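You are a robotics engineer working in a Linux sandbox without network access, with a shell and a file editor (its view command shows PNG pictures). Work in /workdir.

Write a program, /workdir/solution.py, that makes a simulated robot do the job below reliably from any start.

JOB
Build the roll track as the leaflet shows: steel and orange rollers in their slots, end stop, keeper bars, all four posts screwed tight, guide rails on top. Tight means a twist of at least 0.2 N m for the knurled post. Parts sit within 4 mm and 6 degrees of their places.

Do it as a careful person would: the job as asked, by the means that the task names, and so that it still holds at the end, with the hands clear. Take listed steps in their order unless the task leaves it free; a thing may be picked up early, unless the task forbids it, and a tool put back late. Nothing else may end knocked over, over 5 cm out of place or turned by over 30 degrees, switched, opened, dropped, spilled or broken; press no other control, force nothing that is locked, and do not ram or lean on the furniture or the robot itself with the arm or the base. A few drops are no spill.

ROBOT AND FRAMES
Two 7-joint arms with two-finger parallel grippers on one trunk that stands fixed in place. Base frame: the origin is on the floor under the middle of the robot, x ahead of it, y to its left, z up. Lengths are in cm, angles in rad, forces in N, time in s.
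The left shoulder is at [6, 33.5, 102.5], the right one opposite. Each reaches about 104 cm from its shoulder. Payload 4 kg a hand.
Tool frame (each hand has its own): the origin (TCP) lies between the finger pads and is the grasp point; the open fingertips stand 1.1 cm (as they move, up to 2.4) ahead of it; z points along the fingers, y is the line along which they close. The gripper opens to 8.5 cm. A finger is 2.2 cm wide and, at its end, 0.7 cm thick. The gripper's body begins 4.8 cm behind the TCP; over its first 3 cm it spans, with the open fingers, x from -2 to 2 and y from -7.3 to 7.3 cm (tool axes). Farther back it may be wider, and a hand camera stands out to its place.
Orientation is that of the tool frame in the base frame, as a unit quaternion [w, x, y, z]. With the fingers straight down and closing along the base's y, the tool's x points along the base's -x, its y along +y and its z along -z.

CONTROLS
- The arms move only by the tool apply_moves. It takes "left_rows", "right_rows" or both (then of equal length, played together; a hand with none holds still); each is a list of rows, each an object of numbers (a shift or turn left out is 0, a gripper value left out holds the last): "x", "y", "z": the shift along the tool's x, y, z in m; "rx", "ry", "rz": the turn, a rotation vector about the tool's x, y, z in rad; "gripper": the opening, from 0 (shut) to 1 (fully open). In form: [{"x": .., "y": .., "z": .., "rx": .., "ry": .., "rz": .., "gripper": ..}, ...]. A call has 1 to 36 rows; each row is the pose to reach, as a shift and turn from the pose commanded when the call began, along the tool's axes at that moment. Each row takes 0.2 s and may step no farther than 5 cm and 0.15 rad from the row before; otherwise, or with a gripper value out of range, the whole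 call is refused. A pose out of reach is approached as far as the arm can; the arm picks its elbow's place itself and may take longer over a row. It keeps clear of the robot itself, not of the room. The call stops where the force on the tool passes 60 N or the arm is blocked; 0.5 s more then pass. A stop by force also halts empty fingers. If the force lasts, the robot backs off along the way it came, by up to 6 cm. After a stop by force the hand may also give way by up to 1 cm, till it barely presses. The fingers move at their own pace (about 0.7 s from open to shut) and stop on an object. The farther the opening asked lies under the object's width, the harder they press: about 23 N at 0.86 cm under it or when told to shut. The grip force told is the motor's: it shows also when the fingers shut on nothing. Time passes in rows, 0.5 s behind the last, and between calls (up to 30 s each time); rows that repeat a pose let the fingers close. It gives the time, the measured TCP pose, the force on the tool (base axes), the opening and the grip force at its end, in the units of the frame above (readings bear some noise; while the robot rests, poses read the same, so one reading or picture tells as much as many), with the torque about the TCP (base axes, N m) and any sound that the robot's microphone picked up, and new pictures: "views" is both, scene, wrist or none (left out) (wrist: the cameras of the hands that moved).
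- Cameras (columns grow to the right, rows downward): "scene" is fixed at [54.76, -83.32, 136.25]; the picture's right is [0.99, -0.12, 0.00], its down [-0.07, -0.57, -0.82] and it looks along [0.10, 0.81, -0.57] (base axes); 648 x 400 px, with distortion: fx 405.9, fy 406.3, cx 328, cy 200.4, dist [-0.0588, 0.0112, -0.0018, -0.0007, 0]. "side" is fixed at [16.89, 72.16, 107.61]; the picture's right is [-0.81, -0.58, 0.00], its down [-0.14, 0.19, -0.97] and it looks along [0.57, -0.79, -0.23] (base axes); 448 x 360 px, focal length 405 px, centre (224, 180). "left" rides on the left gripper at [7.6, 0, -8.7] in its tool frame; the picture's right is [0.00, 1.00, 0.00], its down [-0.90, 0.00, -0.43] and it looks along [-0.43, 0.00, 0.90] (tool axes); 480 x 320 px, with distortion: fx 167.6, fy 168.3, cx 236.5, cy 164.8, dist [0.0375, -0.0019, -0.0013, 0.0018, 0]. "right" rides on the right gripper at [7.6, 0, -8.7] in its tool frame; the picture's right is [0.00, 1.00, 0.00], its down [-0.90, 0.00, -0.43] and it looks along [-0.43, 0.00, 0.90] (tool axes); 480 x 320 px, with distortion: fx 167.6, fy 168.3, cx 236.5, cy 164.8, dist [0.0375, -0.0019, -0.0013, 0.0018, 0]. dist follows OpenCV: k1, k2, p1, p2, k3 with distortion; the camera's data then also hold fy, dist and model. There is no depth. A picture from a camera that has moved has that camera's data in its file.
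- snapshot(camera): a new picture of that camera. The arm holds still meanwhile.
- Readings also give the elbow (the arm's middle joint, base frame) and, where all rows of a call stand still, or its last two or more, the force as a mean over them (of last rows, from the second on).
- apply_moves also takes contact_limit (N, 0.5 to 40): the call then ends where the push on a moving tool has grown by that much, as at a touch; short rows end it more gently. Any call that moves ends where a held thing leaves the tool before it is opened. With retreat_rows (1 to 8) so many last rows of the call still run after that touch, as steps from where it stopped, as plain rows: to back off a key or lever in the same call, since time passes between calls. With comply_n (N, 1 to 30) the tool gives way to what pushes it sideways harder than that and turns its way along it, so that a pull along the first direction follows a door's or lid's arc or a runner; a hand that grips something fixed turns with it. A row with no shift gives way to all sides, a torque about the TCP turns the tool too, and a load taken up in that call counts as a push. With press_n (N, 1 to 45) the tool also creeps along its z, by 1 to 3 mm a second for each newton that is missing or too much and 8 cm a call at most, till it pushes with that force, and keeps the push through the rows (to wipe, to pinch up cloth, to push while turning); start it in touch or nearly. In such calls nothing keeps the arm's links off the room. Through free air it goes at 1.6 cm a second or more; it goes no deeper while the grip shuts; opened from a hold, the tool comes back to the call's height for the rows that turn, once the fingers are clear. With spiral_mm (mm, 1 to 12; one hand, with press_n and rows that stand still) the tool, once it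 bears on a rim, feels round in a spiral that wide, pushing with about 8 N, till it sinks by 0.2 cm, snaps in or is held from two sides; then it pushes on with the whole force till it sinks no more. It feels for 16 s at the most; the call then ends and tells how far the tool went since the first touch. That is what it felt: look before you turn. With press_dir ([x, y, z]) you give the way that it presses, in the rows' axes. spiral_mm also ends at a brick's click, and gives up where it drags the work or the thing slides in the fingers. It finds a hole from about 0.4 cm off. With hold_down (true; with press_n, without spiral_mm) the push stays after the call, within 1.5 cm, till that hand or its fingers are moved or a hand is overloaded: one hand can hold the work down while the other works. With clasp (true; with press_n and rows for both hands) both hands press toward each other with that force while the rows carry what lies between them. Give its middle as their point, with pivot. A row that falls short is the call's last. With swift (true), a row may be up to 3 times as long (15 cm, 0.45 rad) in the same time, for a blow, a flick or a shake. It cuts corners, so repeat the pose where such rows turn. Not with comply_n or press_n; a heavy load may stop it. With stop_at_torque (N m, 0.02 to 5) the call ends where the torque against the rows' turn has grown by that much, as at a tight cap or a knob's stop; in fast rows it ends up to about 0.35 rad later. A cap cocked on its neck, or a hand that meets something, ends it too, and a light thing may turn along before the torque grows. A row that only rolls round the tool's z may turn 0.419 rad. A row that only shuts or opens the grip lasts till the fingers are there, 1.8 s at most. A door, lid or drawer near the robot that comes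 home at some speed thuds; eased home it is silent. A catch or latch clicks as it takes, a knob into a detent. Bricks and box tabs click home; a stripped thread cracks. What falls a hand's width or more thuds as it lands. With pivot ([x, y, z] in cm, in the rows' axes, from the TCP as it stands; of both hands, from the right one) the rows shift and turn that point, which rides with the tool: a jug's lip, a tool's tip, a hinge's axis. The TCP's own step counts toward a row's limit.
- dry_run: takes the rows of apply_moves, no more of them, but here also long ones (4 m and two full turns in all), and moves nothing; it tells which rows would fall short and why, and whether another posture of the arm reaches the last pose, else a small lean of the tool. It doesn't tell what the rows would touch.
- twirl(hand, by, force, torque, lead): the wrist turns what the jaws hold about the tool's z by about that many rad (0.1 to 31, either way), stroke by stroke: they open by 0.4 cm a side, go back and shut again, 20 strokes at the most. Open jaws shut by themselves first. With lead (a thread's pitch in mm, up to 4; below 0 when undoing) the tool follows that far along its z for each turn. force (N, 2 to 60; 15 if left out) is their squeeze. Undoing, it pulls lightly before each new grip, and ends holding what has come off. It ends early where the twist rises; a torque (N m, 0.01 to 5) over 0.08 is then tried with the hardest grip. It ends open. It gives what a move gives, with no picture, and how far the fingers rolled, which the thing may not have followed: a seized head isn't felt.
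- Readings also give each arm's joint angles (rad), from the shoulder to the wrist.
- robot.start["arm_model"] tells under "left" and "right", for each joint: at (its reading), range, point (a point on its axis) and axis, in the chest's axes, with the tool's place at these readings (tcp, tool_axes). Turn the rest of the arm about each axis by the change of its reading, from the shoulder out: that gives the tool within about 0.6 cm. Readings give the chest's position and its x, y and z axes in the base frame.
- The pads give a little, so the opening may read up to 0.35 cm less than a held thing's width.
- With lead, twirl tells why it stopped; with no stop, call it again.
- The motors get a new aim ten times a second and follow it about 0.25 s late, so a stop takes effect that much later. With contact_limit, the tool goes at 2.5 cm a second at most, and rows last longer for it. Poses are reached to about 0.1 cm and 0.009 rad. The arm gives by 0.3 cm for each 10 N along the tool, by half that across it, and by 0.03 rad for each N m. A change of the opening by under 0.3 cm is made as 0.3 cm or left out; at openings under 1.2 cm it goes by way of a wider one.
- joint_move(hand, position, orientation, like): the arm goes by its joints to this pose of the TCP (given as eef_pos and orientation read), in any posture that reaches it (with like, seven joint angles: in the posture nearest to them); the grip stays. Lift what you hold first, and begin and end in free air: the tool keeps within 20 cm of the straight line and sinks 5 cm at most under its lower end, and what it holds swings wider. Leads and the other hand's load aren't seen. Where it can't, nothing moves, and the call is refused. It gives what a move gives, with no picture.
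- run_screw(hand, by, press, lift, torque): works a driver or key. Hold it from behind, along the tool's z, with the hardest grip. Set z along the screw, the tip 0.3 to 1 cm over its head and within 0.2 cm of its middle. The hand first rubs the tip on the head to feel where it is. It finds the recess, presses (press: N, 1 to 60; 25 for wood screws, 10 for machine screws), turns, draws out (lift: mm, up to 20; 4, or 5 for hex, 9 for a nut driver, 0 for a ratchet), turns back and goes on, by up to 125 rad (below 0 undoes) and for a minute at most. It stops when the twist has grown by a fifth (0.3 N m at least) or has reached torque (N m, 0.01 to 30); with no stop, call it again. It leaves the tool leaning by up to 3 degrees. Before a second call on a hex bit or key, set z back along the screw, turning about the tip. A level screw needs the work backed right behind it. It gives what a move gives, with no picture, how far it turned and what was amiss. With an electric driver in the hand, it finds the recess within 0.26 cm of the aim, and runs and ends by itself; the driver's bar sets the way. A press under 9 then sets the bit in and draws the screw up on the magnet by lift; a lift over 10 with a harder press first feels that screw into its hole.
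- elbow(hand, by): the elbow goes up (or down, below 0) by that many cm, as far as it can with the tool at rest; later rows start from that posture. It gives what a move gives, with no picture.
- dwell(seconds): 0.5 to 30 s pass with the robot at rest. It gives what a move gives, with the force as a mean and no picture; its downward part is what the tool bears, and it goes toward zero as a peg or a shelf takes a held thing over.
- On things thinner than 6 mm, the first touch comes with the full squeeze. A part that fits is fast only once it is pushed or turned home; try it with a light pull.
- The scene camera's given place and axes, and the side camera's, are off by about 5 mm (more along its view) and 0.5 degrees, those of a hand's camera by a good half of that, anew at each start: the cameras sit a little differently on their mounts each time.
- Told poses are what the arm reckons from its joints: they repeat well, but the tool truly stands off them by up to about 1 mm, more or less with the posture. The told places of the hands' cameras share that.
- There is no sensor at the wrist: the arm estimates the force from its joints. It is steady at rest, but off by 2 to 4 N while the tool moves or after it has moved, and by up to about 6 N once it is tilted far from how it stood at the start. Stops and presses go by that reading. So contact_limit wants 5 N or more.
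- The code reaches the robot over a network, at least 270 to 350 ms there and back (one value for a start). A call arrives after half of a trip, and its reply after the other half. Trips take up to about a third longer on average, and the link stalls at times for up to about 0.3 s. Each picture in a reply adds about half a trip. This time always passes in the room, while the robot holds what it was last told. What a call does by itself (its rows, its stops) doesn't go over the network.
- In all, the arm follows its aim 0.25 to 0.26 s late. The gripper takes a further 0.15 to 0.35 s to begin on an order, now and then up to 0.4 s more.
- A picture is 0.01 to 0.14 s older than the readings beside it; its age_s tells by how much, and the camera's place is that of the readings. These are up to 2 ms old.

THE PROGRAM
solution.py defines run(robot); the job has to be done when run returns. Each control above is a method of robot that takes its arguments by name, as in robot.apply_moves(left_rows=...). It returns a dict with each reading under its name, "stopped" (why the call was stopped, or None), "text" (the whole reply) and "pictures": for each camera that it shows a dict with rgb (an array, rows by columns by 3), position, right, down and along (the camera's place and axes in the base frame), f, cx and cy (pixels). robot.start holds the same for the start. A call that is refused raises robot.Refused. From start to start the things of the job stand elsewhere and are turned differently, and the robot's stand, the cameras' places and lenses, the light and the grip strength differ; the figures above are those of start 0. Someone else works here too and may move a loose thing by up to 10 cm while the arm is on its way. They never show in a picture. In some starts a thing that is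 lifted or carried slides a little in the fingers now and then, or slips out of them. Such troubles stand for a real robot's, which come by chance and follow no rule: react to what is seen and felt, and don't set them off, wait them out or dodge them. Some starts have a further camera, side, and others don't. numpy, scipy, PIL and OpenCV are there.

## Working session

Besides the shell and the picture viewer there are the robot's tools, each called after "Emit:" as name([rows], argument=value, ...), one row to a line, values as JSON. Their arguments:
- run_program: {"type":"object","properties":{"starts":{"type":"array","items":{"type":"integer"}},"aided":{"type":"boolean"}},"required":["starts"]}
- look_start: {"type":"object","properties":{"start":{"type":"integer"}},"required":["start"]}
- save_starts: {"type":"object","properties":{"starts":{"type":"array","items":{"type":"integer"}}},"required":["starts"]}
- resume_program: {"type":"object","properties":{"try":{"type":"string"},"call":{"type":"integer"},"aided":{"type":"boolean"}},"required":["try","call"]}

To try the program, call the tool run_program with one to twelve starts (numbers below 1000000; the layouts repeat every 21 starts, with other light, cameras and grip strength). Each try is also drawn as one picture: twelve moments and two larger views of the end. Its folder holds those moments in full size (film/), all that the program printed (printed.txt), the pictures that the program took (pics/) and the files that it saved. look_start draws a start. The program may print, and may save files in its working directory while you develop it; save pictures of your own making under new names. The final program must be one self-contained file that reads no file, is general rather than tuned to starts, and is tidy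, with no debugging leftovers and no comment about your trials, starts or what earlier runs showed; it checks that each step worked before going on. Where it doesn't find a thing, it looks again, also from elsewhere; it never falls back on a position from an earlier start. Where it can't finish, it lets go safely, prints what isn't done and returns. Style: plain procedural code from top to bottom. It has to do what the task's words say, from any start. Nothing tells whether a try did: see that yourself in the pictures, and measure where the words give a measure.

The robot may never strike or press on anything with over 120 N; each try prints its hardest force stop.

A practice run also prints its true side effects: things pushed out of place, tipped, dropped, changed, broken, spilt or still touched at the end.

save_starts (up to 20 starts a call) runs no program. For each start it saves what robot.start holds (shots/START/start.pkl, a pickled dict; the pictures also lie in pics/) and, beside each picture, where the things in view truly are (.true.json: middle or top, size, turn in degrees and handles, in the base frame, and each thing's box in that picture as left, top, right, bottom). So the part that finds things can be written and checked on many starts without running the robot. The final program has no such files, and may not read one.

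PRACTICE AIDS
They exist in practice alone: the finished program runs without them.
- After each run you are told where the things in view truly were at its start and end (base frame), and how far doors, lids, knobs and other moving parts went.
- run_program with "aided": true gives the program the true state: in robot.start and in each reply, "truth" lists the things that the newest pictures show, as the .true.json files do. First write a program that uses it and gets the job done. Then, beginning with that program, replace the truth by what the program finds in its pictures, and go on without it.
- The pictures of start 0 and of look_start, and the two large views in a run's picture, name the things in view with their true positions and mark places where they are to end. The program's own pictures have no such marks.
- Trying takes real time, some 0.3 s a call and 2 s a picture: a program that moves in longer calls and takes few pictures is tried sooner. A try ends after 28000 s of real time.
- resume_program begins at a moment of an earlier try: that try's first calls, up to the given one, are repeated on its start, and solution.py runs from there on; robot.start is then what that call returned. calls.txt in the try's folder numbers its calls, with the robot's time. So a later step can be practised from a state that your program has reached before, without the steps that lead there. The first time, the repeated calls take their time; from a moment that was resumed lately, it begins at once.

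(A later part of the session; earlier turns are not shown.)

```bash
cd /workdir; cat src/b_vision.py
```

```text
# ---------------------------------------------------------------- pictures

CAMERA_MOUNT = (7.6, 0, -8.7)


def ramp(value, low, high):
    return np.clip((value - low) / (high - low), 0, 1)


def camera(view):
    return view["slack"] @ view["told"] @ world["mount"][view["hand"]]


def pixels(view, points):
    """Pixels of points that are given in the camera's axes."""
    depth = np.maximum(points[..., 2], 1e-3)
    x, y = np.clip(points[..., 0] / depth, -2.2, 2.2), np.clip(points[..., 1] / depth, -2.2, 2.2)
    k1, k2, p1, p2 = view["dist"][:4]
    r = x * x + y * y
    scale = 1 + k1 * r + k2 * r * r
    return np.stack([x * scale + 2 * p1 * x * y + p2 * (r + 2 * x * x),
                     y * scale + p1 * (r + 2 * y * y) + 2 * p2 * x * y], -1) * view["focal"] + view["centre"]


def project(view, points):
    return pixels(view, apply(inv(camera(view)), points))


def sample(image, places, method=cv2.INTER_LINEAR):
    return cv2.remap(image, places.astype(np.float32), None, method)


def bench_grid(height, step=0.25):
    x, y = np.meshgrid(np.arange(40, 100, step), np.arange(-72, 72, step), indexing="ij")
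    return np.stack([x, y, np.full_like(x, BENCH + height)], -1)


def cells(points):
    """The indices of the cells of the bench grid under these points."""
    grid = bench_grid(0)
    return tuple(np.clip(np.round((points - grid[0, 0])[:, :2] * 4).astype(int), 0, np.array(grid.shape[:2]) - 1).T)


def uncovered(view, hulls):
    """1 at the pixels that lie clear of these convex bodies, else 0."""
    covered = np.zeros(view["image"].shape[:2], np.uint8)
    for points in hulls:
        cv2.fillConvexPoly(covered, cv2.convexHull(project(view, points).round().astype(np.int32)), 1)
    return 1 - cv2.dilate(covered, np.ones((7, 7), np.uint8)).astype(np.float32)


def make_view(hand, picture, tool, width):
    """A picture with its camera, the pixels that the gripper leaves open, and a map for each colour."""
    told = np.eye(4)
    told[:3, :3] = Rotation.from_matrix(np.array([picture[k] for k in ("right", "down", "along")]).T).as_matrix()
    told[:3, 3] = apply(tool, CAMERA_MOUNT)
    rgb = picture["rgb"].astype(np.float32)
    view = {"hand": hand, "told": told, "slack": np.eye(4), "image": cv2.GaussianBlur(rgb, (0, 0), 0.6),
            "focal": np.array([picture["f"], picture.get("fy", picture["f"])]),
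            "centre": np.array([picture["cx"], picture["cy"]]), "dist": picture.get("dist", np.zeros(5))}
    view["open"] = np.pad(uncovered(view, [apply(tool, corners(s)) for s in gripper_shape(width)])[5:-5, 5:-5], 5)

    # Colours are judged against the bench top, which takes out the light and the camera's cast.
    log = np.log(cv2.GaussianBlur(rgb, (0, 0), 0.9) + 8)
    tones = np.dstack([log[..., 0] - log[..., 1], log[..., 2] - log[..., 1], log.max(2)])
    places = project(view, bench_grid(0, 1.0)[12:50, 14:-14])
    seen = sample(tones, places)[sample(view["open"], places) > 0.99]
    bench = world["bench tone"].setdefault(hand, np.median(seen, 0))
    alike = seen[norm((seen - bench)[:, :2], axis=1) < 0.08]
    red, blue, light = np.moveaxis(tones - (np.median(alike, 0) if len(alike) > 30 else bench), 2, 0)
    grey = ramp(blue - red - 0.06 * light, 0.07, 0.15) * ramp(red, -0.3, -0.2)
    view["colours"] = {
        "blue": ramp(-red, 0.15, 0.3) * ramp(blue, 0.15, 0.3),
        "green": ramp(-red, 0.15, 0.35) * ramp(-blue, -0.08, 0.05),
        "orange": ramp(red, 0.33, 0.5),
        "brass": (ramp(np.maximum(0.3 * light, 1.1 * light) - blue, 0.15, 0.35)
                  * ramp(-red, -0.48, -0.36) * ramp(red, -0.1, 0.02)),
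        "yellow": ramp(-blue, 0.12, 0.25) * ramp(light, -0.4, -0.15) * ramp(-np.abs(red), -0.3, -0.18),
        "steel": grey * ramp(light, -1.3, -0.9),
        "iron": grey * ramp(-light, -0.1, 0.15),
        "dark": grey * ramp(-light, 0.5, 0.9),
        "bench": ramp(-np.hypot(red, blue), -0.08, -0.04) * ramp(light, -0.7, -0.4),
    }
    return view


# ---------------------------------------------------------------- fitting shapes to pictures

def cast(parts, origin, rays):
    """Depth, colour and surface normal of what each ray meets first."""
    depth = np.full(len(rays), 1e9)
    colours = np.full(len(rays), "", "U8")
    normals = np.zeros((len(rays), 3))
    for part in parts:
        start, local = apply(inv(part["pose"]), origin), rays @ part["pose"][:3, :3] + 1e-12
        ends = (np.array(BOUNDS[part["kind"]])[:, None] - start) / local
        index = np.flatnonzero(ends.min(0).max(1) <= ends.max(0).min(1))
        way = local[index]
        for centre, half, axis, colour in SHAPES[part["kind"]] if len(index) else ():
            offset = start - centre
            ends = np.array([(-half - offset) / way, (half - offset) / way])
            near, far = ends.min(0), ends.max(0)
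            if axis is None:
                enter, leave, normal = near.max(1), far.min(1), np.eye(3)[near.argmax(1)]
            else:
                across = np.arange(3) != axis
                radius = half[across][0]
                a, b = (way[:, across] ** 2).sum(1), way[:, across] @ offset[across]
                square = b * b - a * (offset[across] @ offset[across] - radius ** 2)
                root = np.sqrt(np.maximum(square, 0))
                enter = np.maximum((-b - root) / a, near[:, axis])
                leave = np.minimum(np.where(square > 0, (root - b) / a, -1e9), far[:, axis])
                normal = np.where((enter > near[:, axis])[:, None],
                                  (offset + way * enter[:, None]) * across / radius, np.eye(3)[axis])
            hit = (enter <= leave) & (enter > 0) & (enter < depth[index] - 1e-6)
            depth[index[hit]], colours[index[hit]] = enter[hit], colour
            normals[index[hit]] = normal[hit] @ part["pose"][:3, :3].T
    return depth, colours, normals


def outline(kind, eye, gap):
    """Points and tangents along a shape's edges, and along its contours as seen from eye."""
    def spread(length, least):
        count = max(least, int(length / gap))
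        return (np.arange(count)[:, None] + 0.5) / max(count, 1) * 2 - 1

    axes = np.eye(3)
    points, tangents = [], []
    for centre, half, axis, _ in SHAPES[kind]:
        for a in range(3) if axis is None else [axis]:
            b, c = (a + 1) % 3, (a + 2) % 3
            if axis is None:
                offsets = [s * half[b] * axes[b] + t * half[c] * axes[c] for s in (-1, 1) for t in (-1, 1)]
            else:
                look = eye - centre
                opening = np.arccos(min(1, half[b] / (np.hypot(look[b], look[c]) + 1e-9)))
                offsets = [half[b] * (np.cos(t) * axes[b] + np.sin(t) * axes[c])
                           for t in np.arctan2(look[c], look[b]) + np.array([-opening, opening])]
                t = np.pi * spread(6.3 * half[b], 16)
                for end in (-half[a], half[a]) if half[a] > 0.01 else (0,):
                    points.append(centre + end * axes[a] + half[b] * (np.cos(t) * axes[b] + np.sin(t) * axes[c]))
                    tangents.append(np.cos(t) * axes[c] - np.sin(t) * axes[b])
            for offset in offsets:
                steps = spread(2 * half[a], 2 if axis is None else 0) * (half[a] - 0.1)
                points.append(centre + offset + steps * axes[a])
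                tangents.append(np.tile(axes[a], (len(steps), 1)))
    return np.vstack(points), np.vstack(tangents)


def visible_edges(part, view, scene):
    """A part's edge points that the view shows: places in the part, normals in the picture, colours on both sides."""
    eye = camera(view)[:3, 3]
    pose = part["pose"]
    gap = np.clip(norm(eye - pose[:3, 3]) / 70, 0.2, 0.6)
    local, tangents = outline(part["kind"], apply(inv(pose), eye), gap)
    points, tangents = apply(pose, local), tangents @ pose[:3, :3].T
    places = project(view, points)
    distance = norm(points - eye, axis=1)
    rays = (points - eye) / distance[:, None]
    aside = np.cross(rays, tangents)
    keep = (sample(view["open"], places[None])[0] > 0.99) & (norm(aside, axis=1) > 0.25) & (distance < 48)
    local, points, tangents, places, distance, rays, aside = (
        v[keep] for v in (local, points, tangents, places, distance, rays, aside))
    aside /= norm(aside, axis=1)[:, None] * view["focal"][0]
    depth, colours, faces = cast(scene, eye, np.vstack([rays, rays - aside, rays + aside]))
    depth, colours, faces = depth.reshape(3, -1), colours.reshape(3, -1), faces.reshape(3, -1, 3)
    keep = (depth[0] > distance - 0.06) & (np.abs(depth[1:] - distance).min(0) < 0.9)
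    keep &= depth[1:].min(0) > distance - 1.5
    keep &= ((colours[1] != colours[2]) | (np.abs((faces[1] * faces[2]).sum(1)) < 0.8)
             | (np.abs(depth[1] - depth[2]) > 1.5))
    normals = (project(view, points + 0.01 * tangents) - places)[:, ::-1] * (-1, 1)
    normals /= norm(normals, axis=1)[:, None] + 1e-12
    return local[keep], normals[keep], colours[1][keep], colours[2][keep]


def colour_step(view, lines, behind, ahead):
    """How well each spot on the search lines shows the change from one colour to the other."""
    step = np.zeros(lines.shape[:2])
    for name in set(behind) | set(ahead):
        if name in view["colours"]:
            sign = (ahead == name).astype(float) - (behind == name)
            step += sign[:, None] * sample(view["colours"][name], lines)
    sides = np.isin(behind, list(view["colours"])).astype(int) + np.isin(ahead, list(view["colours"]))
    return (step[:, 6:] - step[:, :-6]) / np.maximum(sides, 1)[:, None]


def find_edges(view, places, normals, behind, ahead, reach):
    """Offset along each normal to the picture's edge, and its weight: by colour from afar, then by contrast."""
    offsets = np.arange(-reach - 2, reach + 2.01, 0.5)
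    lines = places[:, None] + offsets[:, None] * normals[:, None]
    if reach > 3:
        strength = colour_step(view, lines, behind, ahead)
    else:
        along = normals[:, None, ::-1] * (1, -1)
        image = sum(sample(view["image"], lines + k * along, cv2.INTER_CUBIC) for k in (-1, 0, 1)) / 3
        strength = norm(image[:, 4:-2] - image[:, 2:-4], axis=2) / 25
    offsets = offsets[3:-3]
    peaks = (strength[:, 1:-1] >= strength[:, :-2]) & (strength[:, 1:-1] > strength[:, 2:])
    merit = np.where(peaks, strength[:, 1:-1] * np.exp(-0.5 * (offsets[1:-1] / reach) ** 2), 0)
    best = merit.argmax(1) + 1
    a, b, c = (strength[np.arange(len(best)), best + k] for k in (-1, 0, 1))
    found = offsets[best] + np.clip(0.25 * (a - c) / np.minimum(a - 2 * b + c, -1e-6), -0.5, 0.5)
    return found, (merit.max(1) > 0) * np.clip(b, 0, 1) / (1 + (found / (0.4 * reach)) ** 2)


def fit(parts, views, freedom, pivot=None, mounts=False, reaches=(9, 7, 5, 4, 2.5, 2, 1.5, 1.5)):
    """Moves the parts till their edges lie on those in the views; with mounts, the cameras' mounts too.

    freedom is the doubt in shift and turn. Each part turns about its own place, or all as one about pivot.
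    Gives how closely the edges agree in the end, from 0 to 1.
    """
    scene = parts + others(*parts)
    pivots = [rigid(p["pose"][:3, 3]) if pivot is None else pivot for p in parts]
    blocks = [i if pivot is None else 0 for i in range(len(parts))]
    doubt = np.array([freedom] * len(parts) + [np.array([0.25, 0.25, 0.6] + [0.006] * 3) * (1 if mounts else 1e-4)] * 2
                     + [np.array([0.04] * 3 + [0.0005] * 3) * (1 if mounts else 1e-3)] * len(views)).ravel()
    total = np.zeros(len(doubt))
    edges = {}
    for stage, reach in enumerate(reaches):
        matrix, vector, agreement = np.diag(doubt ** -2), -total * doubt ** -2, []
        for v, view in enumerate(views):
            eye = camera(view)
            for i, part in enumerate(parts):
                if stage % 2 == 0:
                    edges[v, i] = visible_edges(part, view, scene)
                local, normals, behind, ahead = edges[v, i]
                if len(local) < 4:
                    continue
                points = apply(part["pose"], local)
                places = project(view, points)
                offsets, weights = find_edges(view, places, normals, behind, ahead, reach)
                slope = np.stack([((project(view, points + d) - places) * normals).sum(1)
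                                  for d in np.eye(3) * 1e-3], 1) * 1e3
                rows = np.zeros((len(points), len(doubt)))
                for block, about, sign in ((blocks[i], pivots[i], 1), (len(parts) + (view["hand"] == "left"), eye, -1),
                                           (len(parts) + 2 + v, rigid(eye[:3, 3]), -1)):
                    rows[:, 6 * block:6 * block + 3] = sign * slope @ about[:3, :3]
                    rows[:, 6 * block + 3:6 * block + 6] = sign * np.cross(points - about[:3, 3], slope) @ about[:3, :3]
                matrix += rows.T @ (rows * weights[:, None])
                vector += rows.T @ (weights * offsets)
                agreement += list(weights)
        step = np.linalg.solve(matrix, vector)
        total += step
        nudges = [rigid(s[:3], s[3:]) for s in step.reshape(-1, 6)]
        for part, about, block in zip(parts, pivots, blocks):
            part["pose"] = about @ nudges[block] @ inv(about) @ part["pose"]
        if mounts:
            for view, nudge in zip(views, nudges[len(parts) + 2:]):
                about = rigid(camera(view)[:3, 3])
                view["slack"] = about @ nudge @ inv(about) @ view["slack"]
            for hand, nudge in zip(("right", "left"), nudges[len(parts):]):
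                world["mount"][hand] = world["mount"][hand] @ nudge
    return sum(agreement) / (len(agreement) + 8)


def support(parts, views):
    """For the parts' visible edge points: how well the views show each, and its weight, which favours the ends."""
    scene = parts + others(*parts)
    shown, weights = [], []
    for view, part in product(views, parts):
        local, normals, behind, ahead = visible_edges(part, view, scene)
        keep = (behind != ahead) & (behind != "hole") & (ahead != "hole")
        if keep.any():
            places = project(view, apply(part["pose"], local[keep]))
            lines = places[:, None] + np.arange(-2.5, 2.6, 0.5)[:, None] * normals[keep, None]
            shown += list(ramp(colour_step(view, lines, behind[keep], ahead[keep]).max(1), 0.1, 0.5))
            along = project(view, apply(part["pose"], local[keep] + (0.01, 0, 0))) - places
            across = ((along * normals[keep]).sum(1) / (norm(along, axis=1) + 1e-9)) ** 2
            weights += list(1 + across * (6 if part["kind"] in BARS else 0))
    return np.array(shown), np.array(weights)


def match(parts, views):
    """How well the views show the parts at their poses, from 0 to 1."""
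    shown, weights = support(parts, views)
    return shown @ weights / (weights.sum() + 8)


def slide_along(part, views):
    """Moves a part along its length to where the views show the most of it."""
    start = part["pose"]
    poses = [start @ rigid((shift, 0, 0)) for shift in np.arange(-9, 9.1, 0.3)]
    merits = []
    for pose in poses:
        place(part, pose)
        shown, weights = support([part], views)
        merits.append((shown - 0.5) @ weights)
    place(part, poses[np.argmax(merits)])


def go_by_holes(part, view):
    """Corrects a bar along its length by its holes. Gives False where they should show and don't."""
    local, normals, behind, ahead = visible_edges(part, view, others())
    rim = (behind == "hole") | (ahead == "hole")
    if part["kind"] not in BARS or rim.sum() < 12:
        return True
    poses = [part["pose"] @ rigid((shift, 0, 0)) for shift in np.linspace(-1.5, 1.5, 61)]
    contrasts = [find_edges(view, project(view, apply(pose, local[rim])), normals[rim], None, None, 2)[1].mean()
                 for pose in poses]
    note("holes", part["kind"], rim.sum(), round(contrasts[30], 2), round(max(contrasts), 2), round(np.argmax(contrasts) * 0.05 - 1.5, 2))
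    if max(contrasts) > max(contrasts[30] + 0.2, 0.45):
        part["pose"] = poses[np.argmax(contrasts)]
    return max(contrasts) > 0.2


# ---------------------------------------------------------------- finding parts

SEEN = 0.45
# Doubt in shift and turn: of a part that lies level, and of one that has fallen.
LEVEL = (2.0, 2.0, 0.01, 1e-4, 1e-4, 0.2)
FALLEN = (2.0, 2.0, 2.0, 0.2, 0.2, 0.2)
# How many pixels off an edge is looked for, stage by stage, when a fit is already close.
CLOSE = (3, 2.5, 2.5, 2, 1.5, 1.5)


def rests(kind):
    """The poses in which a part can lie on the bench, the proper one first."""
    if "roller" in kind:
        return [rigid((0, 0, 2.35))]
    turns = {"frame": [], "post": [(0, rad(100), 0)], "end stop": [(np.pi / 2, 0, 0), (0, np.pi / 2, 0)]}
    poses = [np.eye(4)] + [rigid(turn=turn) for turn in turns.get(kind, [(np.pi / 2, 0, 0)])]
    return [raised(pose, -apply(pose, BODIES[kind])[:, 2].min()) for pose in poses]


def bench_map(views, colour, height, unseen, known=()):
    """How much each place at this height over the bench shows the colour, apart from the known parts."""
    hulls = [apply(p["pose"], corners(solid)) for p in known for solid in SHAPES[p["kind"]] if solid[3] == colour]
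    total, seen = 0.01 * unseen, 0.01
    for view in views:
        places = project(view, bench_grid(height))
        weight = sample(view["open"] * uncovered(view, hulls), places)
        total, seen = total + weight * sample(view["colours"][colour], places), seen + weight
    return total / seen


def guesses(part, rest, views, near, radius):
    """Free poses at which the part's footprint fits the colour map, the best first."""
    kind = part["kind"]
    colour = SHAPES[kind][0][3]
    span = int(norm(np.abs(extent(SHAPES[kind], rest)).max(0)[:2]) * 4) + 7
    x, y = np.meshgrid(*[np.arange(-span, span + 1) / 4] * 2, indexing="ij")
    eye = np.array([0, 0, 1e4])
    rays = np.c_[x.ravel(), y.ravel(), np.zeros(x.size)] - eye
    depth, colours, _ = cast([{"kind": kind, "pose": rest}], eye, rays / 1e4)
    inside = (colours == colour).reshape(x.shape).astype(np.float32)
    ring = cv2.dilate(inside, np.ones((11, 11))) - cv2.dilate(inside, np.ones((3, 3)))
    kernel = inside / inside.sum() - 0.8 * ring / ring.sum()
    height = np.mean(1e4 - depth[colours == colour])
    shown = bench_map(views, colour, 0.6 * height + 0.4 * extent(SHAPES[kind], rest)[0][2], 0.2, others(*group(part)))
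    yaws = np.arange(0.0, 180 if np.allclose(inside, inside[::-1]) else 360, 4)
    scores = [cv2.filter2D(shown, -1, cv2.warpAffine(kernel, cv2.getRotationMatrix2D((span, span), yaw, 1), x.shape))
              for yaw in yaws]
    grid = bench_grid(0)
    best, turn = np.max(scores, 0) * world["ground"], np.argmax(scores, 0)
    best[norm(grid[..., :2] - near[:2], axis=2) > radius] = 0
    while best.max() > 0.2:
        cell = np.unravel_index(best.argmax(), best.shape)
        best[norm(grid - grid[cell], axis=2) < 2.5] = 0
        for flip in (0, np.pi) if kind == "frame" else (0,):
            pose = flat(*grid[cell], rad(yaws[turn[cell]]) + flip) @ rest
            if kind == "frame" or overlap({"kind": kind, "pose": pose}) < 0.25:
                yield pose


def settle(part, views, freedom=LEVEL):
    """Fits a part to the views; gives how well they then show it, and how closely the edges agree."""
    agreement = fit(group(part), views, freedom, rigid(middle(part)))
    return match(group(part), views), agreement


def track(part, views):
    """Measures a part anew about where it is thought to be; gives how well the views show it."""
    before = part["pose"]
    (score, agreement), pose = settle(part, views), part["pose"]
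    if score < 0.85 and part["kind"] != "post":
        slide_along(part, views)
        other, closer = settle(part, views)
        if other > score + 0.05 and closer > agreement + 0.03:
            note("along", round(score, 2), round(other, 2), round(agreement, 2), round(closer, 2), (part["pose"] - pose)[:3, 3].round(2))
            score, pose = other, part["pose"]
    note("track", part["kind"], round(score, 2), (pose - before)[:3, 3].round(2), round(np.degrees(wrap(yaw_of(pose) - yaw_of(before))), 2))
    place(part, before if score < SEEN else pose)
    return score


def fallen_starts(part, views, radius):
    """Poses from which to fit a part that may lie any way up, and on top of other things."""
    near, top = middle(part), bodies(others(part))[:, 2].max() - BENCH
    starts = [part["pose"]]
    for rest, height in product(rests(part["kind"]), np.arange(0, top + 0.5, 1.5)):
        slant = min(height / (0.4 * np.ptp(extent(SHAPES[part["kind"]], rest), axis=0)[0]), 0.5)
        for guess in islice(guesses(part, raised(rest, height), views, near, radius), 2):
            centre = flat(*middle({**part, "pose": guess}), yaw_of(guess @ inv(rest)))
            starts += [centre @ rigid(turn=(0, pitch, 0)) @ inv(centre) @ guess for pitch in {0, -slant, slant}]
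    return starts


def find(part, views, radius, anyhow=False, least=1.1):
    """Searches the views for a part: on the bench the right way up, or else anyhow."""
    kind, before = part["kind"], part["pose"]
    part["lost"] = True
    level = LEVEL[:2] + (0.3 if "roller" in kind else 0.01,) + LEVEL[3:]
    trials = [(guess, level) for guess in islice(guesses(part, rests(kind)[0], views, middle(part), radius), 8)]
    if anyhow:
        trials.append((before, LEVEL))
    if anyhow and kind != "frame":
        trials += [(start, FALLEN) for start in fallen_starts(part, views, radius)]
    best, pose = least, before
    for start, freedom in trials:
        place(part, start)
        if settle(part, views, freedom)[0] < 0.35:
            continue
        agreement = fit(group(part), views, freedom, rigid(middle(part)), reaches=CLOSE)
        score = match(group(part), views)
        merit = score + 2 * agreement - 0.25 * (freedom is FALLEN)
        if merit > best and score > SEEN and overlap(part) < 0.1:
            best, pose = merit, part["pose"]
        if best > 2.0:
            break
    note("find", kind, len(trials), round(best, 2), middle({**part, "pose": pose}).round(2), pose[2, :3].round(2), round(np.degrees(yaw_of(pose))))
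    part["lost"] = pose is before
    place(part, pose)


def in_view(part, views):
    """Whether some view has a good share of the part in the open."""
    points = body(part)[::20]
    return any(sample(view["open"], project(view, points)[None]).mean() > 0.5
               and norm(camera(view)[:3, 3] - middle(part)) < 42 for view in views)
```

```bash
cd /workdir; grep -n -B14 -m2 "fingers met" runs/029_start103/log.txt | cut -c1-200; echo; grep -n -B14 "fingers met something on the way to the keeper" runs/029_start114/log.txt | cut -c1-200 | head -50
```

```text
242-track guide rail 0.98 [ 0.01 -0.06 -0.  ] 0.14
243-track post 0.89 [-0.    0.05 -0.  ] -0.09
244-track post 0.89 [0.03 0.05 0.  ] -0.06
245-DROPPED keeper bar flat
246-== step 13 tidy ['steel roller'] after call 133
247-== step 14 drop ['steel roller'] after call 133
248-plan guide rail left -0.45 2.6 [65.38 42.58 76.8 ] -3 None
249- #134 367s apply_moves  l n16 [65.38, 42.53, 85.34] F[0.9, -0.7, 1.0] w2.64 T0.01 J-1.0,-0.4 
250- #135 368s apply_moves {'views': 'wrist'} l n1 [65.39, 42.52, 85.37] F[1.2, -0.8, 0.8] w2.64 T-0.02 J-1.0,-0.4 
251-track guide rail 0.96 [-0.04 -0.03  0.  ] -0.06
252-plan guide rail left -0.35 2.6 [65.34 42.55 76.8 ] -3 None
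253- #136 370s apply_moves  l n2 [65.38, 42.52, 85.37] F[1.7, -0.9, 0.5] w2.64 T-0.06 J-1.0,-0.4 
254- #137 374s apply_moves {'contact_limit': 8} l n18 [65.28, 42.6, 77.48] F[0.7, -1.7, 1.5] w2.64 T0.02 J-1.0,-0.5 stopped in row 18 (left hand): the force
255- #138 376s apply_moves {'contact_limit': 8} l n2 [65.28, 42.57, 77.47] F[0.5, -1.4, 1.1] w2.64 T-0.01 J-1.0,-0.5 stopped in row 2 (left hand): the force 
256:SETBACK the fingers met something on the way to the guide rail
--
266-track orange roller 0.62 [ 0.17 -0.04 -0.  ] 0.2
267-track orange roller 0.63 [ 0.03 -0.02 -0.  ] 0.19
268-track keeper bar 0.97 [ 0.05 -0.02 -0.  ] -0.01
269-track guide rail 0.98 [ 0.   -0.   -0.01] -0.01
270-track post 0.89 [-0.02 -0.08 -0.  ] 0.1
271-track post 0.9 [-0.02 -0.05  0.  ] -0.02
272-plan guide rail left -0.43 2.6 [65.39 42.55 76.8 ] -3 None
273- #146 400s apply_moves  l n16 [65.34, 42.55, 85.36] F[2.5, -1.1, 1.5] w2.55 T-0.04 J-1.1,-0.4 
274- #147 402s apply_moves {'views': 'wrist'} l n1 [65.34, 42.57, 85.36] F[2.4, -1.1, 1.6] w2.55 T-0.03 J-1.1,-0.4 
275-track guide rail 0.97 [-0.06 -0.02  0.  ] -0.05
276-plan guide rail left -0.37 2.6 [65.33 42.54 76.8 ] -3 None
277- #148 403s apply_moves  l n2 [65.34, 42.46, 85.32] F[2.8, -1.2, 1.3] w2.55 T-0.06 J-1.1,-0.5 
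278- #149 408s apply_moves {'contact_limit': 8} l n18 [65.3, 42.51, 77.48] F[-0.4, -1.1, 2.3] w2.55 T-0.08 J-1.1,-0.5 stopped in row 18 (left hand): the force
279- #150 410s apply_moves {'contact_limit': 8} l n2 [65.29, 42.54, 77.48] F[-0.5, -1.4, 2.8] w2.55 T-0.06 J-1.0,-0.5 stopped in row 2 (left hand): the force 
280:SETBACK the fingers met something on the way to the guide rail

507-track orange roller 0.71 [-0.03 -0.    0.  ] -0.06
508-track keeper bar 0.98 [0.02 0.14 0.  ] -0.1
509-track guide rail 0.98 [0.03 0.   0.  ] -0.02
510-track post 0.88 [-0.02 -0.   -0.  ] 0.0
511-track post 0.91 [-0.02 -0.04  0.  ] 0.13
512-== step 23 drop ['steel roller'] after call 277
513-plan keeper bar left -0.67 3.2 [63.21 48.03 76.76] 0 None
514- #278 760s apply_moves  l n17 [63.25, 48.03, 85.31] F[-2.0, -2.3, -2.8] w3.24 T0.12 J0.0,0.4 
515- #279 761s apply_moves {'views': 'wrist'} l n1 [63.25, 48.03, 85.31] F[-2.0, -2.4, -2.8] w3.24 T0.14 J0.0,0.4 
516-track keeper bar 0.83 [-0.01  0.01  0.  ] 0.02
517-plan keeper bar left -0.65 3.2 [63.2  48.03 76.76] 0 None
518- #280 763s apply_moves  l n2 [63.25, 48.02, 85.31] F[-1.5, -2.8, -1.5] w3.24 T0.13 J0.0,0.3 
519- #281 768s apply_moves {'contact_limit': 8} l n18 [63.24, 48.08, 77.42] F[-0.2, -0.9, 0.2] w3.24 T0.15 J0.0,0.4 stopped in row 18 (left hand): the force
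520- #282 769s apply_moves {'contact_limit': 8} l n2 [63.21, 48.05, 77.42] F[0.3, 0.5, 0.1] w3.24 T-0.03 J0.0,0.4 stopped in row 2 (left hand): the force 
521:SETBACK the fingers met something on the way to the keeper bar
--
531-track orange roller 0.61 [ 0.09  0.01 -0.  ] 0.38
532-track orange roller 0.71 [0.06 0.05 0.  ] 0.32
533-track keeper bar 0.98 [-0.  0. -0.] -0.01
534-track guide rail 0.98 [ 0.16 -0.21  0.  ] 1.04
535-track post 0.89 [ 0.03 -0.03  0.  ] -0.09
536-track post 0.91 [0.04 0.06 0.  ] -0.86
537-plan keeper bar left -0.68 2.6 [63.23 48.05 76.77] 0 None
538- #290 794s apply_moves  l n17 [63.17, 48.06, 85.38] F[-0.6, 0.0, -0.6] w2.64 T-0.14 J0.1,0.4 
539- #291 796s apply_moves {'views': 'wrist'} l n1 [63.17, 48.08, 85.4] F[-0.6, -0.1, -0.5] w2.64 T-0.14 J0.1,0.4 
540-track keeper bar 0.85 [-0.01 -0.01  0.  ] 0.0
541-plan keeper bar left -0.65 2.6 [63.22 48.04 76.77] 0 None
542- #292 797s apply_moves  l n2 [63.24, 47.98, 85.3] F[-0.4, -0.8, -1.0] w2.64 T-0.06 J0.1,0.4 
543- #293 802s apply_moves {'contact_limit': 8} l n18 [63.27, 48.1, 77.46] F[0.1, 0.2, 1.1] w2.64 T0.08 J0.1,0.5 stopped in row 18 (left hand): the force
544- #294 804s apply_moves {'contact_limit': 8} l n2 [63.28, 48.07, 77.46] F[0.2, 0.1, -1.0] w2.64 T0.16 J0.1,0.5 stopped in row 2 (left hand): the force 
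545:SETBACK the fingers met something on the way to the keeper bar
--
555-track orange roller 0.58 [ 0.07 -0.06  0.  ] -0.93
556-track orange roller 0.67 [-0.08 -0.04  0.  ] -0.39
557-track keeper bar 0.98 [-0.01  0.   -0.  ] -0.01
558-track guide rail 0.97 [ 0.2  -0.05  0.  ] -0.04
559-track post 0.89 [-0.04  0.12 -0.  ] -0.11
560-track post 0.91 [-0.03 -0.    0.  ] 0.04
561-plan keeper bar left -0.7 3.2 [57.19 48.09 76.77] 0 None
562- #302 829s apply_moves  l n17 [57.16, 48.12, 85.33] F[1.5, -1.4, -0.5] w3.20 T-0.11 J0.3,0.6 
563- #303 830s apply_moves {'views': 'wrist'} l n1 [57.14, 48.13, 85.32] F[1.5, -1.3, -0.4] w3.20 T-0.14 J0.3,0.6 
564-track keeper bar 0.96 [ 0.07 -0.03  0.  ] 0.14
565-plan keeper bar left -0.64 2.6 [63.25 48.03 76.77] 0 None
566- #304 832s apply_moves  l n3 [63.21, 48.0, 85.34] F[1.6, -0.3, -0.2] w2.60 T-0.26 J0.3,0.5 
567- #305 837s apply_moves {'contact_limit': 8} l n18 [63.31, 48.07, 77.44] F[2.5, 0.0, 1.7] w2.60 T0.0 J0.2,0.6 stopped in row 18 (left hand): the force
568- #306 838s apply_moves {'contact_limit': 8} l n2 [63.29, 48.06, 77.44] F[3.3, -0.4, 1.4] w2.64 T-0.1 J0.2,0.6 stopped in row 2 (left hand): the force 
569:SETBACK the fingers met something on the way to the keeper bar
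--
579-track orange roller 0.62 [-0.05  0.02  0.  ] 0.32
580-track orange roller 0.74 [0.02 0.   0.  ] 0.11
```

```bash
cd /workdir; awk '/DROPPED keeper bar SIDE/{f=1} f' runs/029_start109/log.txt | grep -vE "^track (steel|orange|post|end|frame)" | cut -c1-190 | head -70
```

```text
DROPPED keeper bar SIDE
== step 13 tidy ['steel roller'] after call 146
plan keeper bar right -1.1 2.5 [ 67.59 -39.73  77.69] 6 (0, 0, 50)
 #147 391s apply_moves  r n16 [67.62, -39.79, 85.08] F[1.8, -0.2, -0.1] w2.52 T-0.02 J0.4,0.4 
 #148 392s apply_moves {'views': 'wrist'} r n1 [67.61, -39.81, 85.12] F[1.7, -0.2, -0.1] w2.52 T-0.02 J0.4,0.4 
track keeper bar 0.89 [ 0.12 -0.04  0.  ] 0.03
plan keeper bar right -1.1 2.5 [ 67.71 -39.77  77.69] 6 (0, 0, 50)
 #149 394s apply_moves  r n2 [67.69, -39.75, 85.23] F[0.6, 0.8, 0.1] w2.52 T-0.04 J0.4,0.4 
 #150 398s apply_moves {'contact_limit': 8} r n16 [67.66, -39.79, 77.73] F[0.0, 0.3, 0.7] w2.52 T0.02 J0.4,0.5 
 #151 400s apply_moves  r n1 [67.74, -39.79, 77.76] F[0.7, -0.9, 2.6] w0.93 T-0.03 J0.4,0.4 
 #152 401s apply_moves {'contact_limit': 15} r n3 [67.72, -39.76, 78.66] F[0.9, -0.1, -0.4] w0.87 T-0.02 J0.4,0.4 
 #153 403s apply_moves  r n6 [67.67, -39.87, 86.55] F[0.9, -0.5, -1.0] w0.87 T0.04 J0.4,0.4 
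 #154 406s apply_moves  r n10 [67.99, -46.2, 85.43] F[-2.7, 0.9, -0.4] w0.87 T0.01 J0.1,0.5 
 #155 407s apply_moves {'views': 'wrist'} r n1 [68.0, -46.2, 85.48] F[-2.8, 0.6, -0.9] w0.87 T-0.02 J0.1,0.5 
grip keeper bar 0.8 0.92 [-0.03  0.06 -0.01] loose 0.88 [-0.12  0.06 -0.07] 1.6
 #156 412s apply_moves {'contact_limit': 6} r n18 [68.09, -46.04, 77.89] F[-0.4, -0.1, -1.5] w0.93 T0.2 J0.1,0.6 stopped in row 18 (right hand): the forc
 #157 414s apply_moves {'contact_limit': 6} r n3 [68.01, -46.12, 77.87] F[0.0, 0.5, -1.8] w0.93 T0.24 J0.0,0.6 stopped in row 3 (right hand): the force
 #158 415s apply_moves  r n1 [68.01, -46.12, 77.88] F[-0.7, 0.1, -1.4] w1.53 T0.16 J0.1,0.6 
 #159 417s apply_moves  r n5 [68.01, -48.4, 79.72] F[-1.3, 1.3, 0.0] w1.53 T-0.05 J0.0,0.5 
 #160 419s apply_moves  r n4 [68.04, -48.44, 85.24] F[-1.2, 0.5, -0.6] w1.53 T0.03 J0.0,0.4 
SETBACK the keeper bar does not yet lie as it should
 #161 422s apply_moves  r n10 [57.63, -31.99, 95.03] F[1.5, 1.2, -0.6] w8.52 T0.12 J0.4,0.2 
 #162 423s apply_moves {'views': 'wrist'} r n1 [57.63, -32.01, 94.99] F[0.9, 0.1, -0.7] w8.52 T0.18 J0.4,0.2 
 #163 426s apply_moves  r n8 [49.47, -49.94, 94.91] F[1.3, -1.1, 1.1] w8.52 T0.2 J0.3,0.8 
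 #164 427s apply_moves {'views': 'wrist'} r n1 [49.49, -49.92, 94.91] F[1.4, -1.1, 1.3] w8.52 T0.19 J0.3,0.8 
 #165 431s apply_moves  r n17 [61.99, -58.3, 94.96] F[1.0, 0.8, 1.2] w8.52 T0.26 J0.0,2.1 
 #166 432s apply_moves {'views': 'wrist'} r n1 [61.98, -58.3, 95.0] F[1.1, 0.9, 0.9] w8.52 T0.26 J0.0,2.1 
find keeper bar 62 2.22 [ 66.08 -44.77  74.95] [ 0.    1.   -0.04] 5
track keeper bar 0.96 [-0.02 -0.   -0.  ] -0.0
track guide rail 0.89 [-0.07  0.12  0.01] -0.38
plan keeper bar right -1.28 2.5 [ 66.06 -44.87  77.71] 5 (0, 0, 50)
 #167 443s apply_moves  r n16 [65.98, -44.87, 85.13] F[1.4, 0.4, 1.6] w2.52 T0.09 J0.4,0.5 
 #168 444s apply_moves {'views': 'wrist'} r n1 [65.98, -44.89, 85.18] F[1.4, 0.4, 1.7] w2.52 T0.11 J0.4,0.5 
track keeper bar 0.96 [-0.01 -0.05  0.  ] -0.04
plan keeper bar right -1.28 2.5 [ 66.05 -44.92  77.71] 5 (0, 0, 50)
 #169 446s apply_moves  r n2 [66.11, -44.87, 85.19] F[0.5, 0.3, 1.0] w2.52 T0.07 J0.4,0.5 
 #170 450s apply_moves {'contact_limit': 8} r n15 [66.1, -44.96, 77.71] F[0.7, 0.2, 0.8] w2.52 T0.08 J0.4,0.6 
 #171 452s apply_moves  r n1 [66.1, -44.95, 77.76] F[-0.8, 0.0, 1.4] w0.93 T0.02 J0.4,0.6 
 #172 453s apply_moves {'contact_limit': 15} r n3 [66.05, -44.98, 78.82] F[0.3, 1.3, -0.6] w0.93 T-0.04 J0.4,0.6 
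 #173 455s apply_moves  r n6 [66.07, -44.99, 86.46] F[1.6, 0.3, -1.3] w0.93 T0.14 J0.4,0.5 
 #174 458s apply_moves  r n9 [66.0, -49.15, 85.46] F[-0.4, 0.2, -0.4] w0.93 T0.17 J0.1,0.5 
 #175 459s apply_moves {'views': 'wrist'} r n1 [66.01, -49.16, 85.46] F[-1.1, 0.1, -0.5] w0.87 T0.1 J0.1,0.5 
grip keeper bar 0.84 0.92 [ 0.01  0.03 -0.01] loose 0.88 [ 0.07  0.03 -0.1 ] 0.8
 #176 464s apply_moves {'contact_limit': 6} r n18 [66.1, -49.11, 76.79] F[-0.2, -0.2, 1.9] w0.93 T0.24 J0.1,0.6 
 #177 466s apply_moves  r n1 [66.08, -49.09, 76.74] F[0.2, 0.3, 1.8] w1.47 T0.34 J0.1,0.6 
 #178 468s apply_moves  r n5 [66.1, -51.43, 78.6] F[0.6, 0.0, -1.0] w1.53 T0.37 J0.1,0.5 
 #179 470s apply_moves  r n5 [66.11, -51.41, 85.23] F[0.6, -0.1, 0.2] w1.53 T0.13 J0.0,0.5 
SETBACK the keeper bar does not yet lie as it should
 #180 473s apply_moves  r n10 [57.7, -32.01, 94.93] F[0.7, -0.1, -1.2] w8.52 T0.01 J0.5,0.3 
 #181 474s apply_moves {'views': 'wrist'} r n1 [57.7, -32.01, 94.89] F[0.8, -0.1, -1.0] w8.52 T-0.02 J0.5,0.3 
 #182 477s apply_moves  r n8 [49.73, -49.98, 94.99] F[1.2, 1.4, 0.5] w8.52 T-0.02 J0.4,0.9 
 #183 478s apply_moves {'views': 'wrist'} r n1 [49.73, -49.98, 94.99] F[1.3, 1.1, 0.4] w8.52 T-0.02 J0.4,0.9 
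 #184 482s apply_moves  r n17 [62.0, -58.31, 95.02] F[0.3, 0.7, 1.5] w8.52 T0.01 J0.1,2.1 
 #185 483s apply_moves {'views': 'wrist'} r n1 [61.98, -58.3, 95.06] F[0.1, 0.8, 1.6] w8.52 T0.01 J0.1,2.1 
find keeper bar 62 2.44 [ 66.18 -47.51  74.46] [0. 0. 1.] 1
track keeper bar 0.98 [-0.01 -0.    0.  ] 0.0
track guide rail 0.98 [0.02 0.   0.  ] -0.03
== step 14 drop ['steel roller'] after call 185
plan guide rail right -1.47 3.2 [ 67.47 -42.03  76.85] 6 None
 #186 493s apply_moves  r n16 [67.43, -41.98, 85.35] F[0.3, -0.5, 0.6] w3.24 T0.08 J0.5,0.6 
 #187 494s apply_moves {'views': 'wrist'} r n1 [67.43, -41.99, 85.38] F[0.3, -0.5, 0.5] w3.24 T0.1 J0.5,0.6 
track guide rail 0.96 [ 0.02 -0.05  0.  ] -0.01
plan guide rail right -1.47 3.2 [ 67.49 -42.07  76.85] 6 None
 #188 496s apply_moves  r n2 [67.54, -42.05, 85.27] F[1.5, -0.4, 0.6] w3.24 T0.1 J0.5,0.6 
 #189 500s apply_moves {'contact_limit': 8} r n17 [67.41, -42.09, 76.88] F[1.1, 1.0, 1.2] w3.24 T0.09 J0.4,0.7 
 #190 502s apply_moves  r n1 [67.43, -42.08, 76.93] F[1.2, -0.1, 0.2] w1.59 T0.14 J0.4,0.7 
 #191 503s apply_moves {'views': 'wrist'} r n1 [67.44, -42.08, 76.93] F[2.0, 0.3, -0.2] w1.59 T0.09 J0.4,0.7 
track guide rail 0.95 [ 0.05 -0.04  0.  ] 0.15
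holes guide rail 16 0.67 0.67 0.0
 #192 505s apply_moves {'contact_limit': 15} r n3 [67.47, -42.08, 77.93] F[1.5, 1.4, -2.2] w1.59 T0.0 J0.4,0.7 
```

```bash
cd /workdir; awk '/SETBACK the guide rail slipped/{f=1} f' runs/029_start114/log.txt | grep -vE "^track (steel|orange|post|end|frame)" | cut -c1-190 | head -75
```

```text
SETBACK the guide rail slipped out of the fingers
 #142 381s apply_moves  l n10 [57.56, 31.96, 94.92] F[4.3, 0.1, -0.5] w8.48 T-0.03 J0.2,0.1 
 #143 382s apply_moves {'views': 'wrist'} l n1 [57.58, 31.98, 94.89] F[4.3, 0.1, -0.5] w8.48 T-0.03 J0.2,0.1 
 #144 385s apply_moves  l n8 [49.64, 50.01, 94.91] F[2.7, -1.5, 1.0] w8.48 T0.05 J0.1,0.7 
 #145 386s apply_moves {'views': 'wrist'} l n1 [49.65, 50.0, 94.91] F[2.8, -1.6, 1.1] w8.48 T0.04 J0.1,0.7 
 #146 390s apply_moves  l n17 [62.01, 58.3, 94.93] F[0.2, -0.6, -3.0] w8.48 T-0.09 J-0.2,2.1 
 #147 391s apply_moves {'views': 'wrist'} l n1 [62.0, 58.32, 94.9] F[0.4, -0.7, -3.3] w8.48 T-0.11 J-0.2,2.1 
find guide rail 62 2.06 [64.13 53.9  74.81] [0.01 1.   0.08] 171
track keeper bar 0.94 [ 0.   -0.04 -0.  ] -0.07
track guide rail 0.98 [ 0. -0.  0.] -0.0
plan guide rail left -1.7 2.8 [64.11 53.68 77.56] -9 (0, 0, 50)
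 #148 405s apply_moves  l n16 [64.16, 53.69, 85.18] F[1.5, -0.1, 0.3] w2.83 T-0.05 J0.3,0.6 
 #149 406s apply_moves {'views': 'wrist'} l n1 [64.15, 53.72, 85.21] F[1.5, -0.1, 0.4] w2.83 T-0.05 J0.3,0.6 
track guide rail 0.97 [0.05 0.01 0.  ] -0.07
plan guide rail left -1.7 2.8 [64.16 53.69 77.56] -9 (0, 0, 50)
 #150 408s apply_moves  l n2 [64.12, 53.67, 85.31] F[1.7, -2.0, -2.6] w2.83 T0.06 J0.3,0.6 
 #151 412s apply_moves {'contact_limit': 8} l n16 [64.12, 53.65, 77.51] F[0.7, -2.7, -1.8] w2.83 T-0.04 J0.3,0.6 
 #152 414s apply_moves  l n1 [64.16, 53.66, 77.52] F[0.6, -2.6, -0.2] w1.20 T0.01 J0.3,0.6 
 #153 415s apply_moves {'contact_limit': 15} l n3 [64.17, 53.71, 78.55] F[0.3, -0.1, -2.3] w1.20 T-0.06 J0.3,0.6 
 #154 417s apply_moves  l n6 [64.17, 53.68, 86.47] F[1.1, 0.2, -2.9] w1.20 T-0.04 J0.3,0.6 
 #155 420s apply_moves  l n11 [65.98, 49.1, 85.46] F[1.4, -0.2, -2.4] w1.20 T-0.26 J-0.1,0.5 
 #156 421s apply_moves {'views': 'wrist'} l n1 [65.99, 49.08, 85.48] F[1.0, -1.6, -1.3] w1.20 T-0.33 J-0.1,0.5 
grip guide rail 0.62 0.93 [-0.    0.03  0.01] loose 0.73 [-1.12  0.03  0.35] -0.0
SLID
 #157 426s apply_moves {'contact_limit': 6} l n18 [67.13, 49.36, 77.38] F[1.0, -1.6, -1.7] w1.20 T-0.51 J-0.1,0.5 stopped in row 18 (left hand): the force
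 #158 428s apply_moves {'contact_limit': 6} l n2 [67.08, 49.3, 77.37] F[0.5, -2.1, -1.2] w1.20 T-0.46 J-0.1,0.5 stopped in row 2 (left hand): the force 
 #159 430s apply_moves  l n1 [67.16, 49.39, 77.52] F[1.9, -0.1, 0.0] w1.79 T-0.38 J-0.1,0.5 
 #160 432s apply_moves  l n5 [66.98, 50.21, 78.19] F[1.1, -2.6, -5.6] w1.79 T-0.27 J-0.1,0.5  left hand out of reach, approached as far as the arm can
 #161 434s apply_moves  l n5 [67.01, 50.24, 85.11] F[2.7, 1.4, -4.2] w1.79 T-0.49 J-0.1,0.4 
SETBACK the guide rail does not yet lie as it should
 #162 437s apply_moves  l n10 [57.57, 31.94, 94.99] F[0.9, -1.3, -0.2] w8.52 T-0.09 J0.2,0.1 
 #163 438s apply_moves {'views': 'wrist'} l n1 [57.58, 31.95, 94.95] F[0.9, -1.4, -0.2] w8.52 T-0.12 J0.2,0.1 
 #164 440s apply_moves  l n8 [49.62, 50.02, 94.96] F[1.1, -2.2, -0.5] w8.52 T0.22 J0.1,0.8 
 #165 442s apply_moves {'views': 'wrist'} l n1 [49.63, 50.0, 94.95] F[1.1, -2.2, -0.4] w8.52 T0.23 J0.1,0.8 
 #166 446s apply_moves  l n17 [61.97, 58.27, 94.93] F[-1.0, -1.8, -1.7] w8.52 T-0.1 J-0.1,2.1 
 #167 447s apply_moves {'views': 'wrist'} l n1 [61.97, 58.28, 94.98] F[-1.0, -1.8, -1.6] w8.52 T-0.13 J-0.1,2.1 
find guide rail 62 2.09 [66.99 46.38 74.86] [0.01 1.   0.01] 179
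track keeper bar 0.94 [0.1  0.12 0.  ] 0.13
track guide rail 0.91 [ 0. -0. -0.] -0.0
plan guide rail left -1.6 2.8 [67.01 46.36 77.61] -1 (0, 0, 50)
 #168 459s apply_moves  l n17 [66.98, 46.4, 85.11] F[0.0, -0.8, -2.3] w2.79 T-0.11 J0.3,0.4 
 #169 460s apply_moves {'views': 'wrist'} l n1 [66.97, 46.4, 85.13] F[-0.1, -0.7, -2.3] w2.79 T-0.1 J0.3,0.4 
track guide rail 0.91 [ 0.04 -0.03  0.  ] -0.06
plan guide rail left -1.6 2.8 [67.05 46.33 77.61] -2 (0, 0, 50)
 #170 462s apply_moves  l n2 [67.0, 46.29, 85.22] F[1.2, -0.6, -2.6] w2.79 T0.02 J0.3,0.4 
 #171 466s apply_moves {'contact_limit': 8} l n16 [67.08, 46.35, 77.59] F[0.0, -1.1, -0.9] w2.79 T0.04 J0.3,0.4 
 #172 468s apply_moves  l n1 [67.08, 46.35, 77.59] F[-0.9, -1.7, -0.5] w1.20 T0.08 J0.3,0.4 
 #173 469s apply_moves {'contact_limit': 15} l n3 [67.11, 46.41, 78.58] F[1.8, -1.3, -1.3] w1.20 T-0.11 J0.3,0.4 
 #174 472s apply_moves  l n6 [67.12, 46.34, 86.47] F[0.7, -0.6, -2.6] w1.20 T-0.19 J0.3,0.4 
 #175 474s apply_moves  l n10 [66.03, 48.11, 85.52] F[2.6, -1.9, -5.6] w1.20 T-0.44 J-0.1,0.5 
 #176 476s apply_moves {'views': 'wrist'} l n1 [66.04, 48.1, 85.5] F[2.7, -1.9, -5.5] w1.20 T-0.44 J-0.1,0.5 
grip guide rail 0.54 0.9 [-0.01  0.    0.01] loose 0.62 [-1.11  0.    0.28] -0.2
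 #177 480s apply_moves {'contact_limit': 6} l n18 [66.05, 48.15, 76.75] F[3.3, -2.1, -2.3] w1.20 T-0.53 J-0.1,0.6 
 #178 482s apply_moves  l n1 [66.06, 48.07, 76.8] F[1.9, -1.7, -3.3] w1.76 T-0.31 J-0.1,0.6 
 #179 484s apply_moves  l n5 [66.07, 50.46, 78.72] F[1.1, -0.8, -2.9] w1.79 T-0.38 J-0.1,0.6 
 #180 486s apply_moves  l n5 [66.08, 50.38, 85.11] F[1.1, -2.7, -2.8] w1.79 T-0.46 J-0.1,0.5 
SETBACK the guide rail does not yet lie as it should
 #181 489s apply_moves  l n10 [57.69, 31.96, 94.99] F[2.4, -0.9, -2.8] w8.52 T0.04 J0.3,0.1 
 #182 490s apply_moves {'views': 'wrist'} l n1 [57.71, 31.95, 94.94] F[1.8, -1.4, -3.1] w8.52 T0.03 J0.3,0.1 
 #183 492s apply_moves  l n8 [49.65, 50.1, 95.05] F[1.7, -1.3, -2.6] w8.52 T0.14 J0.2,0.8 
 #184 493s apply_moves {'views': 'wrist'} l n1 [49.67, 50.07, 95.03] F[1.7, -1.4, -2.6] w8.52 T0.15 J0.2,0.8 
 #185 498s apply_moves  l n17 [61.95, 58.19, 94.92] F[2.4, -2.8, -1.7] w8.52 T-0.29 J-0.1,2.1 
 #186 499s apply_moves {'views': 'wrist'} l n1 [61.95, 58.22, 94.98] F[2.4, -2.6, -1.5] w8.52 T-0.32 J-0.1,2.1 
find guide rail 62 2.22 [65.96 46.5  74.6 ] [-0. -0.  1.] 0
track keeper bar 0.97 [0.05 0.39 0.  ] 1.02
track guide rail 0.95 [ 0. -0.  0.] -0.02
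plan guide rail left -1.55 3.2 [63.55 46.5  76.82] 0 None
 #187 510s apply_moves  l n17 [63.57, 46.52, 85.29] F[0.1, 0.0, -1.0] w3.20 T-0.01 J0.3,0.5 
 #188 511s apply_moves {'views': 'wrist'} l n1 [63.58, 46.53, 85.32] F[0.0, 0.0, -0.9] w3.20 T0.0 J0.3,0.5 
track guide rail 0.93 [0.03 0.   0.  ] -0.04
plan guide rail left -1.55 3.2 [63.58 46.51 76.82] 0 None
 #189 513s apply_moves  l n2 [63.61, 46.43, 85.36] F[1.0, -0.7, -1.1] w3.20 T-0.06 J0.3,0.5 
 #190 517s apply_moves {'contact_limit': 8} l n18 [63.5, 46.56, 76.78] F[0.1, -2.4, 0.0] w3.20 T0.15 J0.3,0.6 
 #191 518s apply_moves  l n1 [63.52, 46.54, 76.82] F[0.5, -2.3, 0.2] w1.60 T0.17 J0.3,0.6 
 #192 520s apply_moves {'views': 'wrist'} l n1 [63.52, 46.54, 76.81] F[-0.8, -0.9, 1.8] w1.60 T0.03 J0.3,0.6 
```

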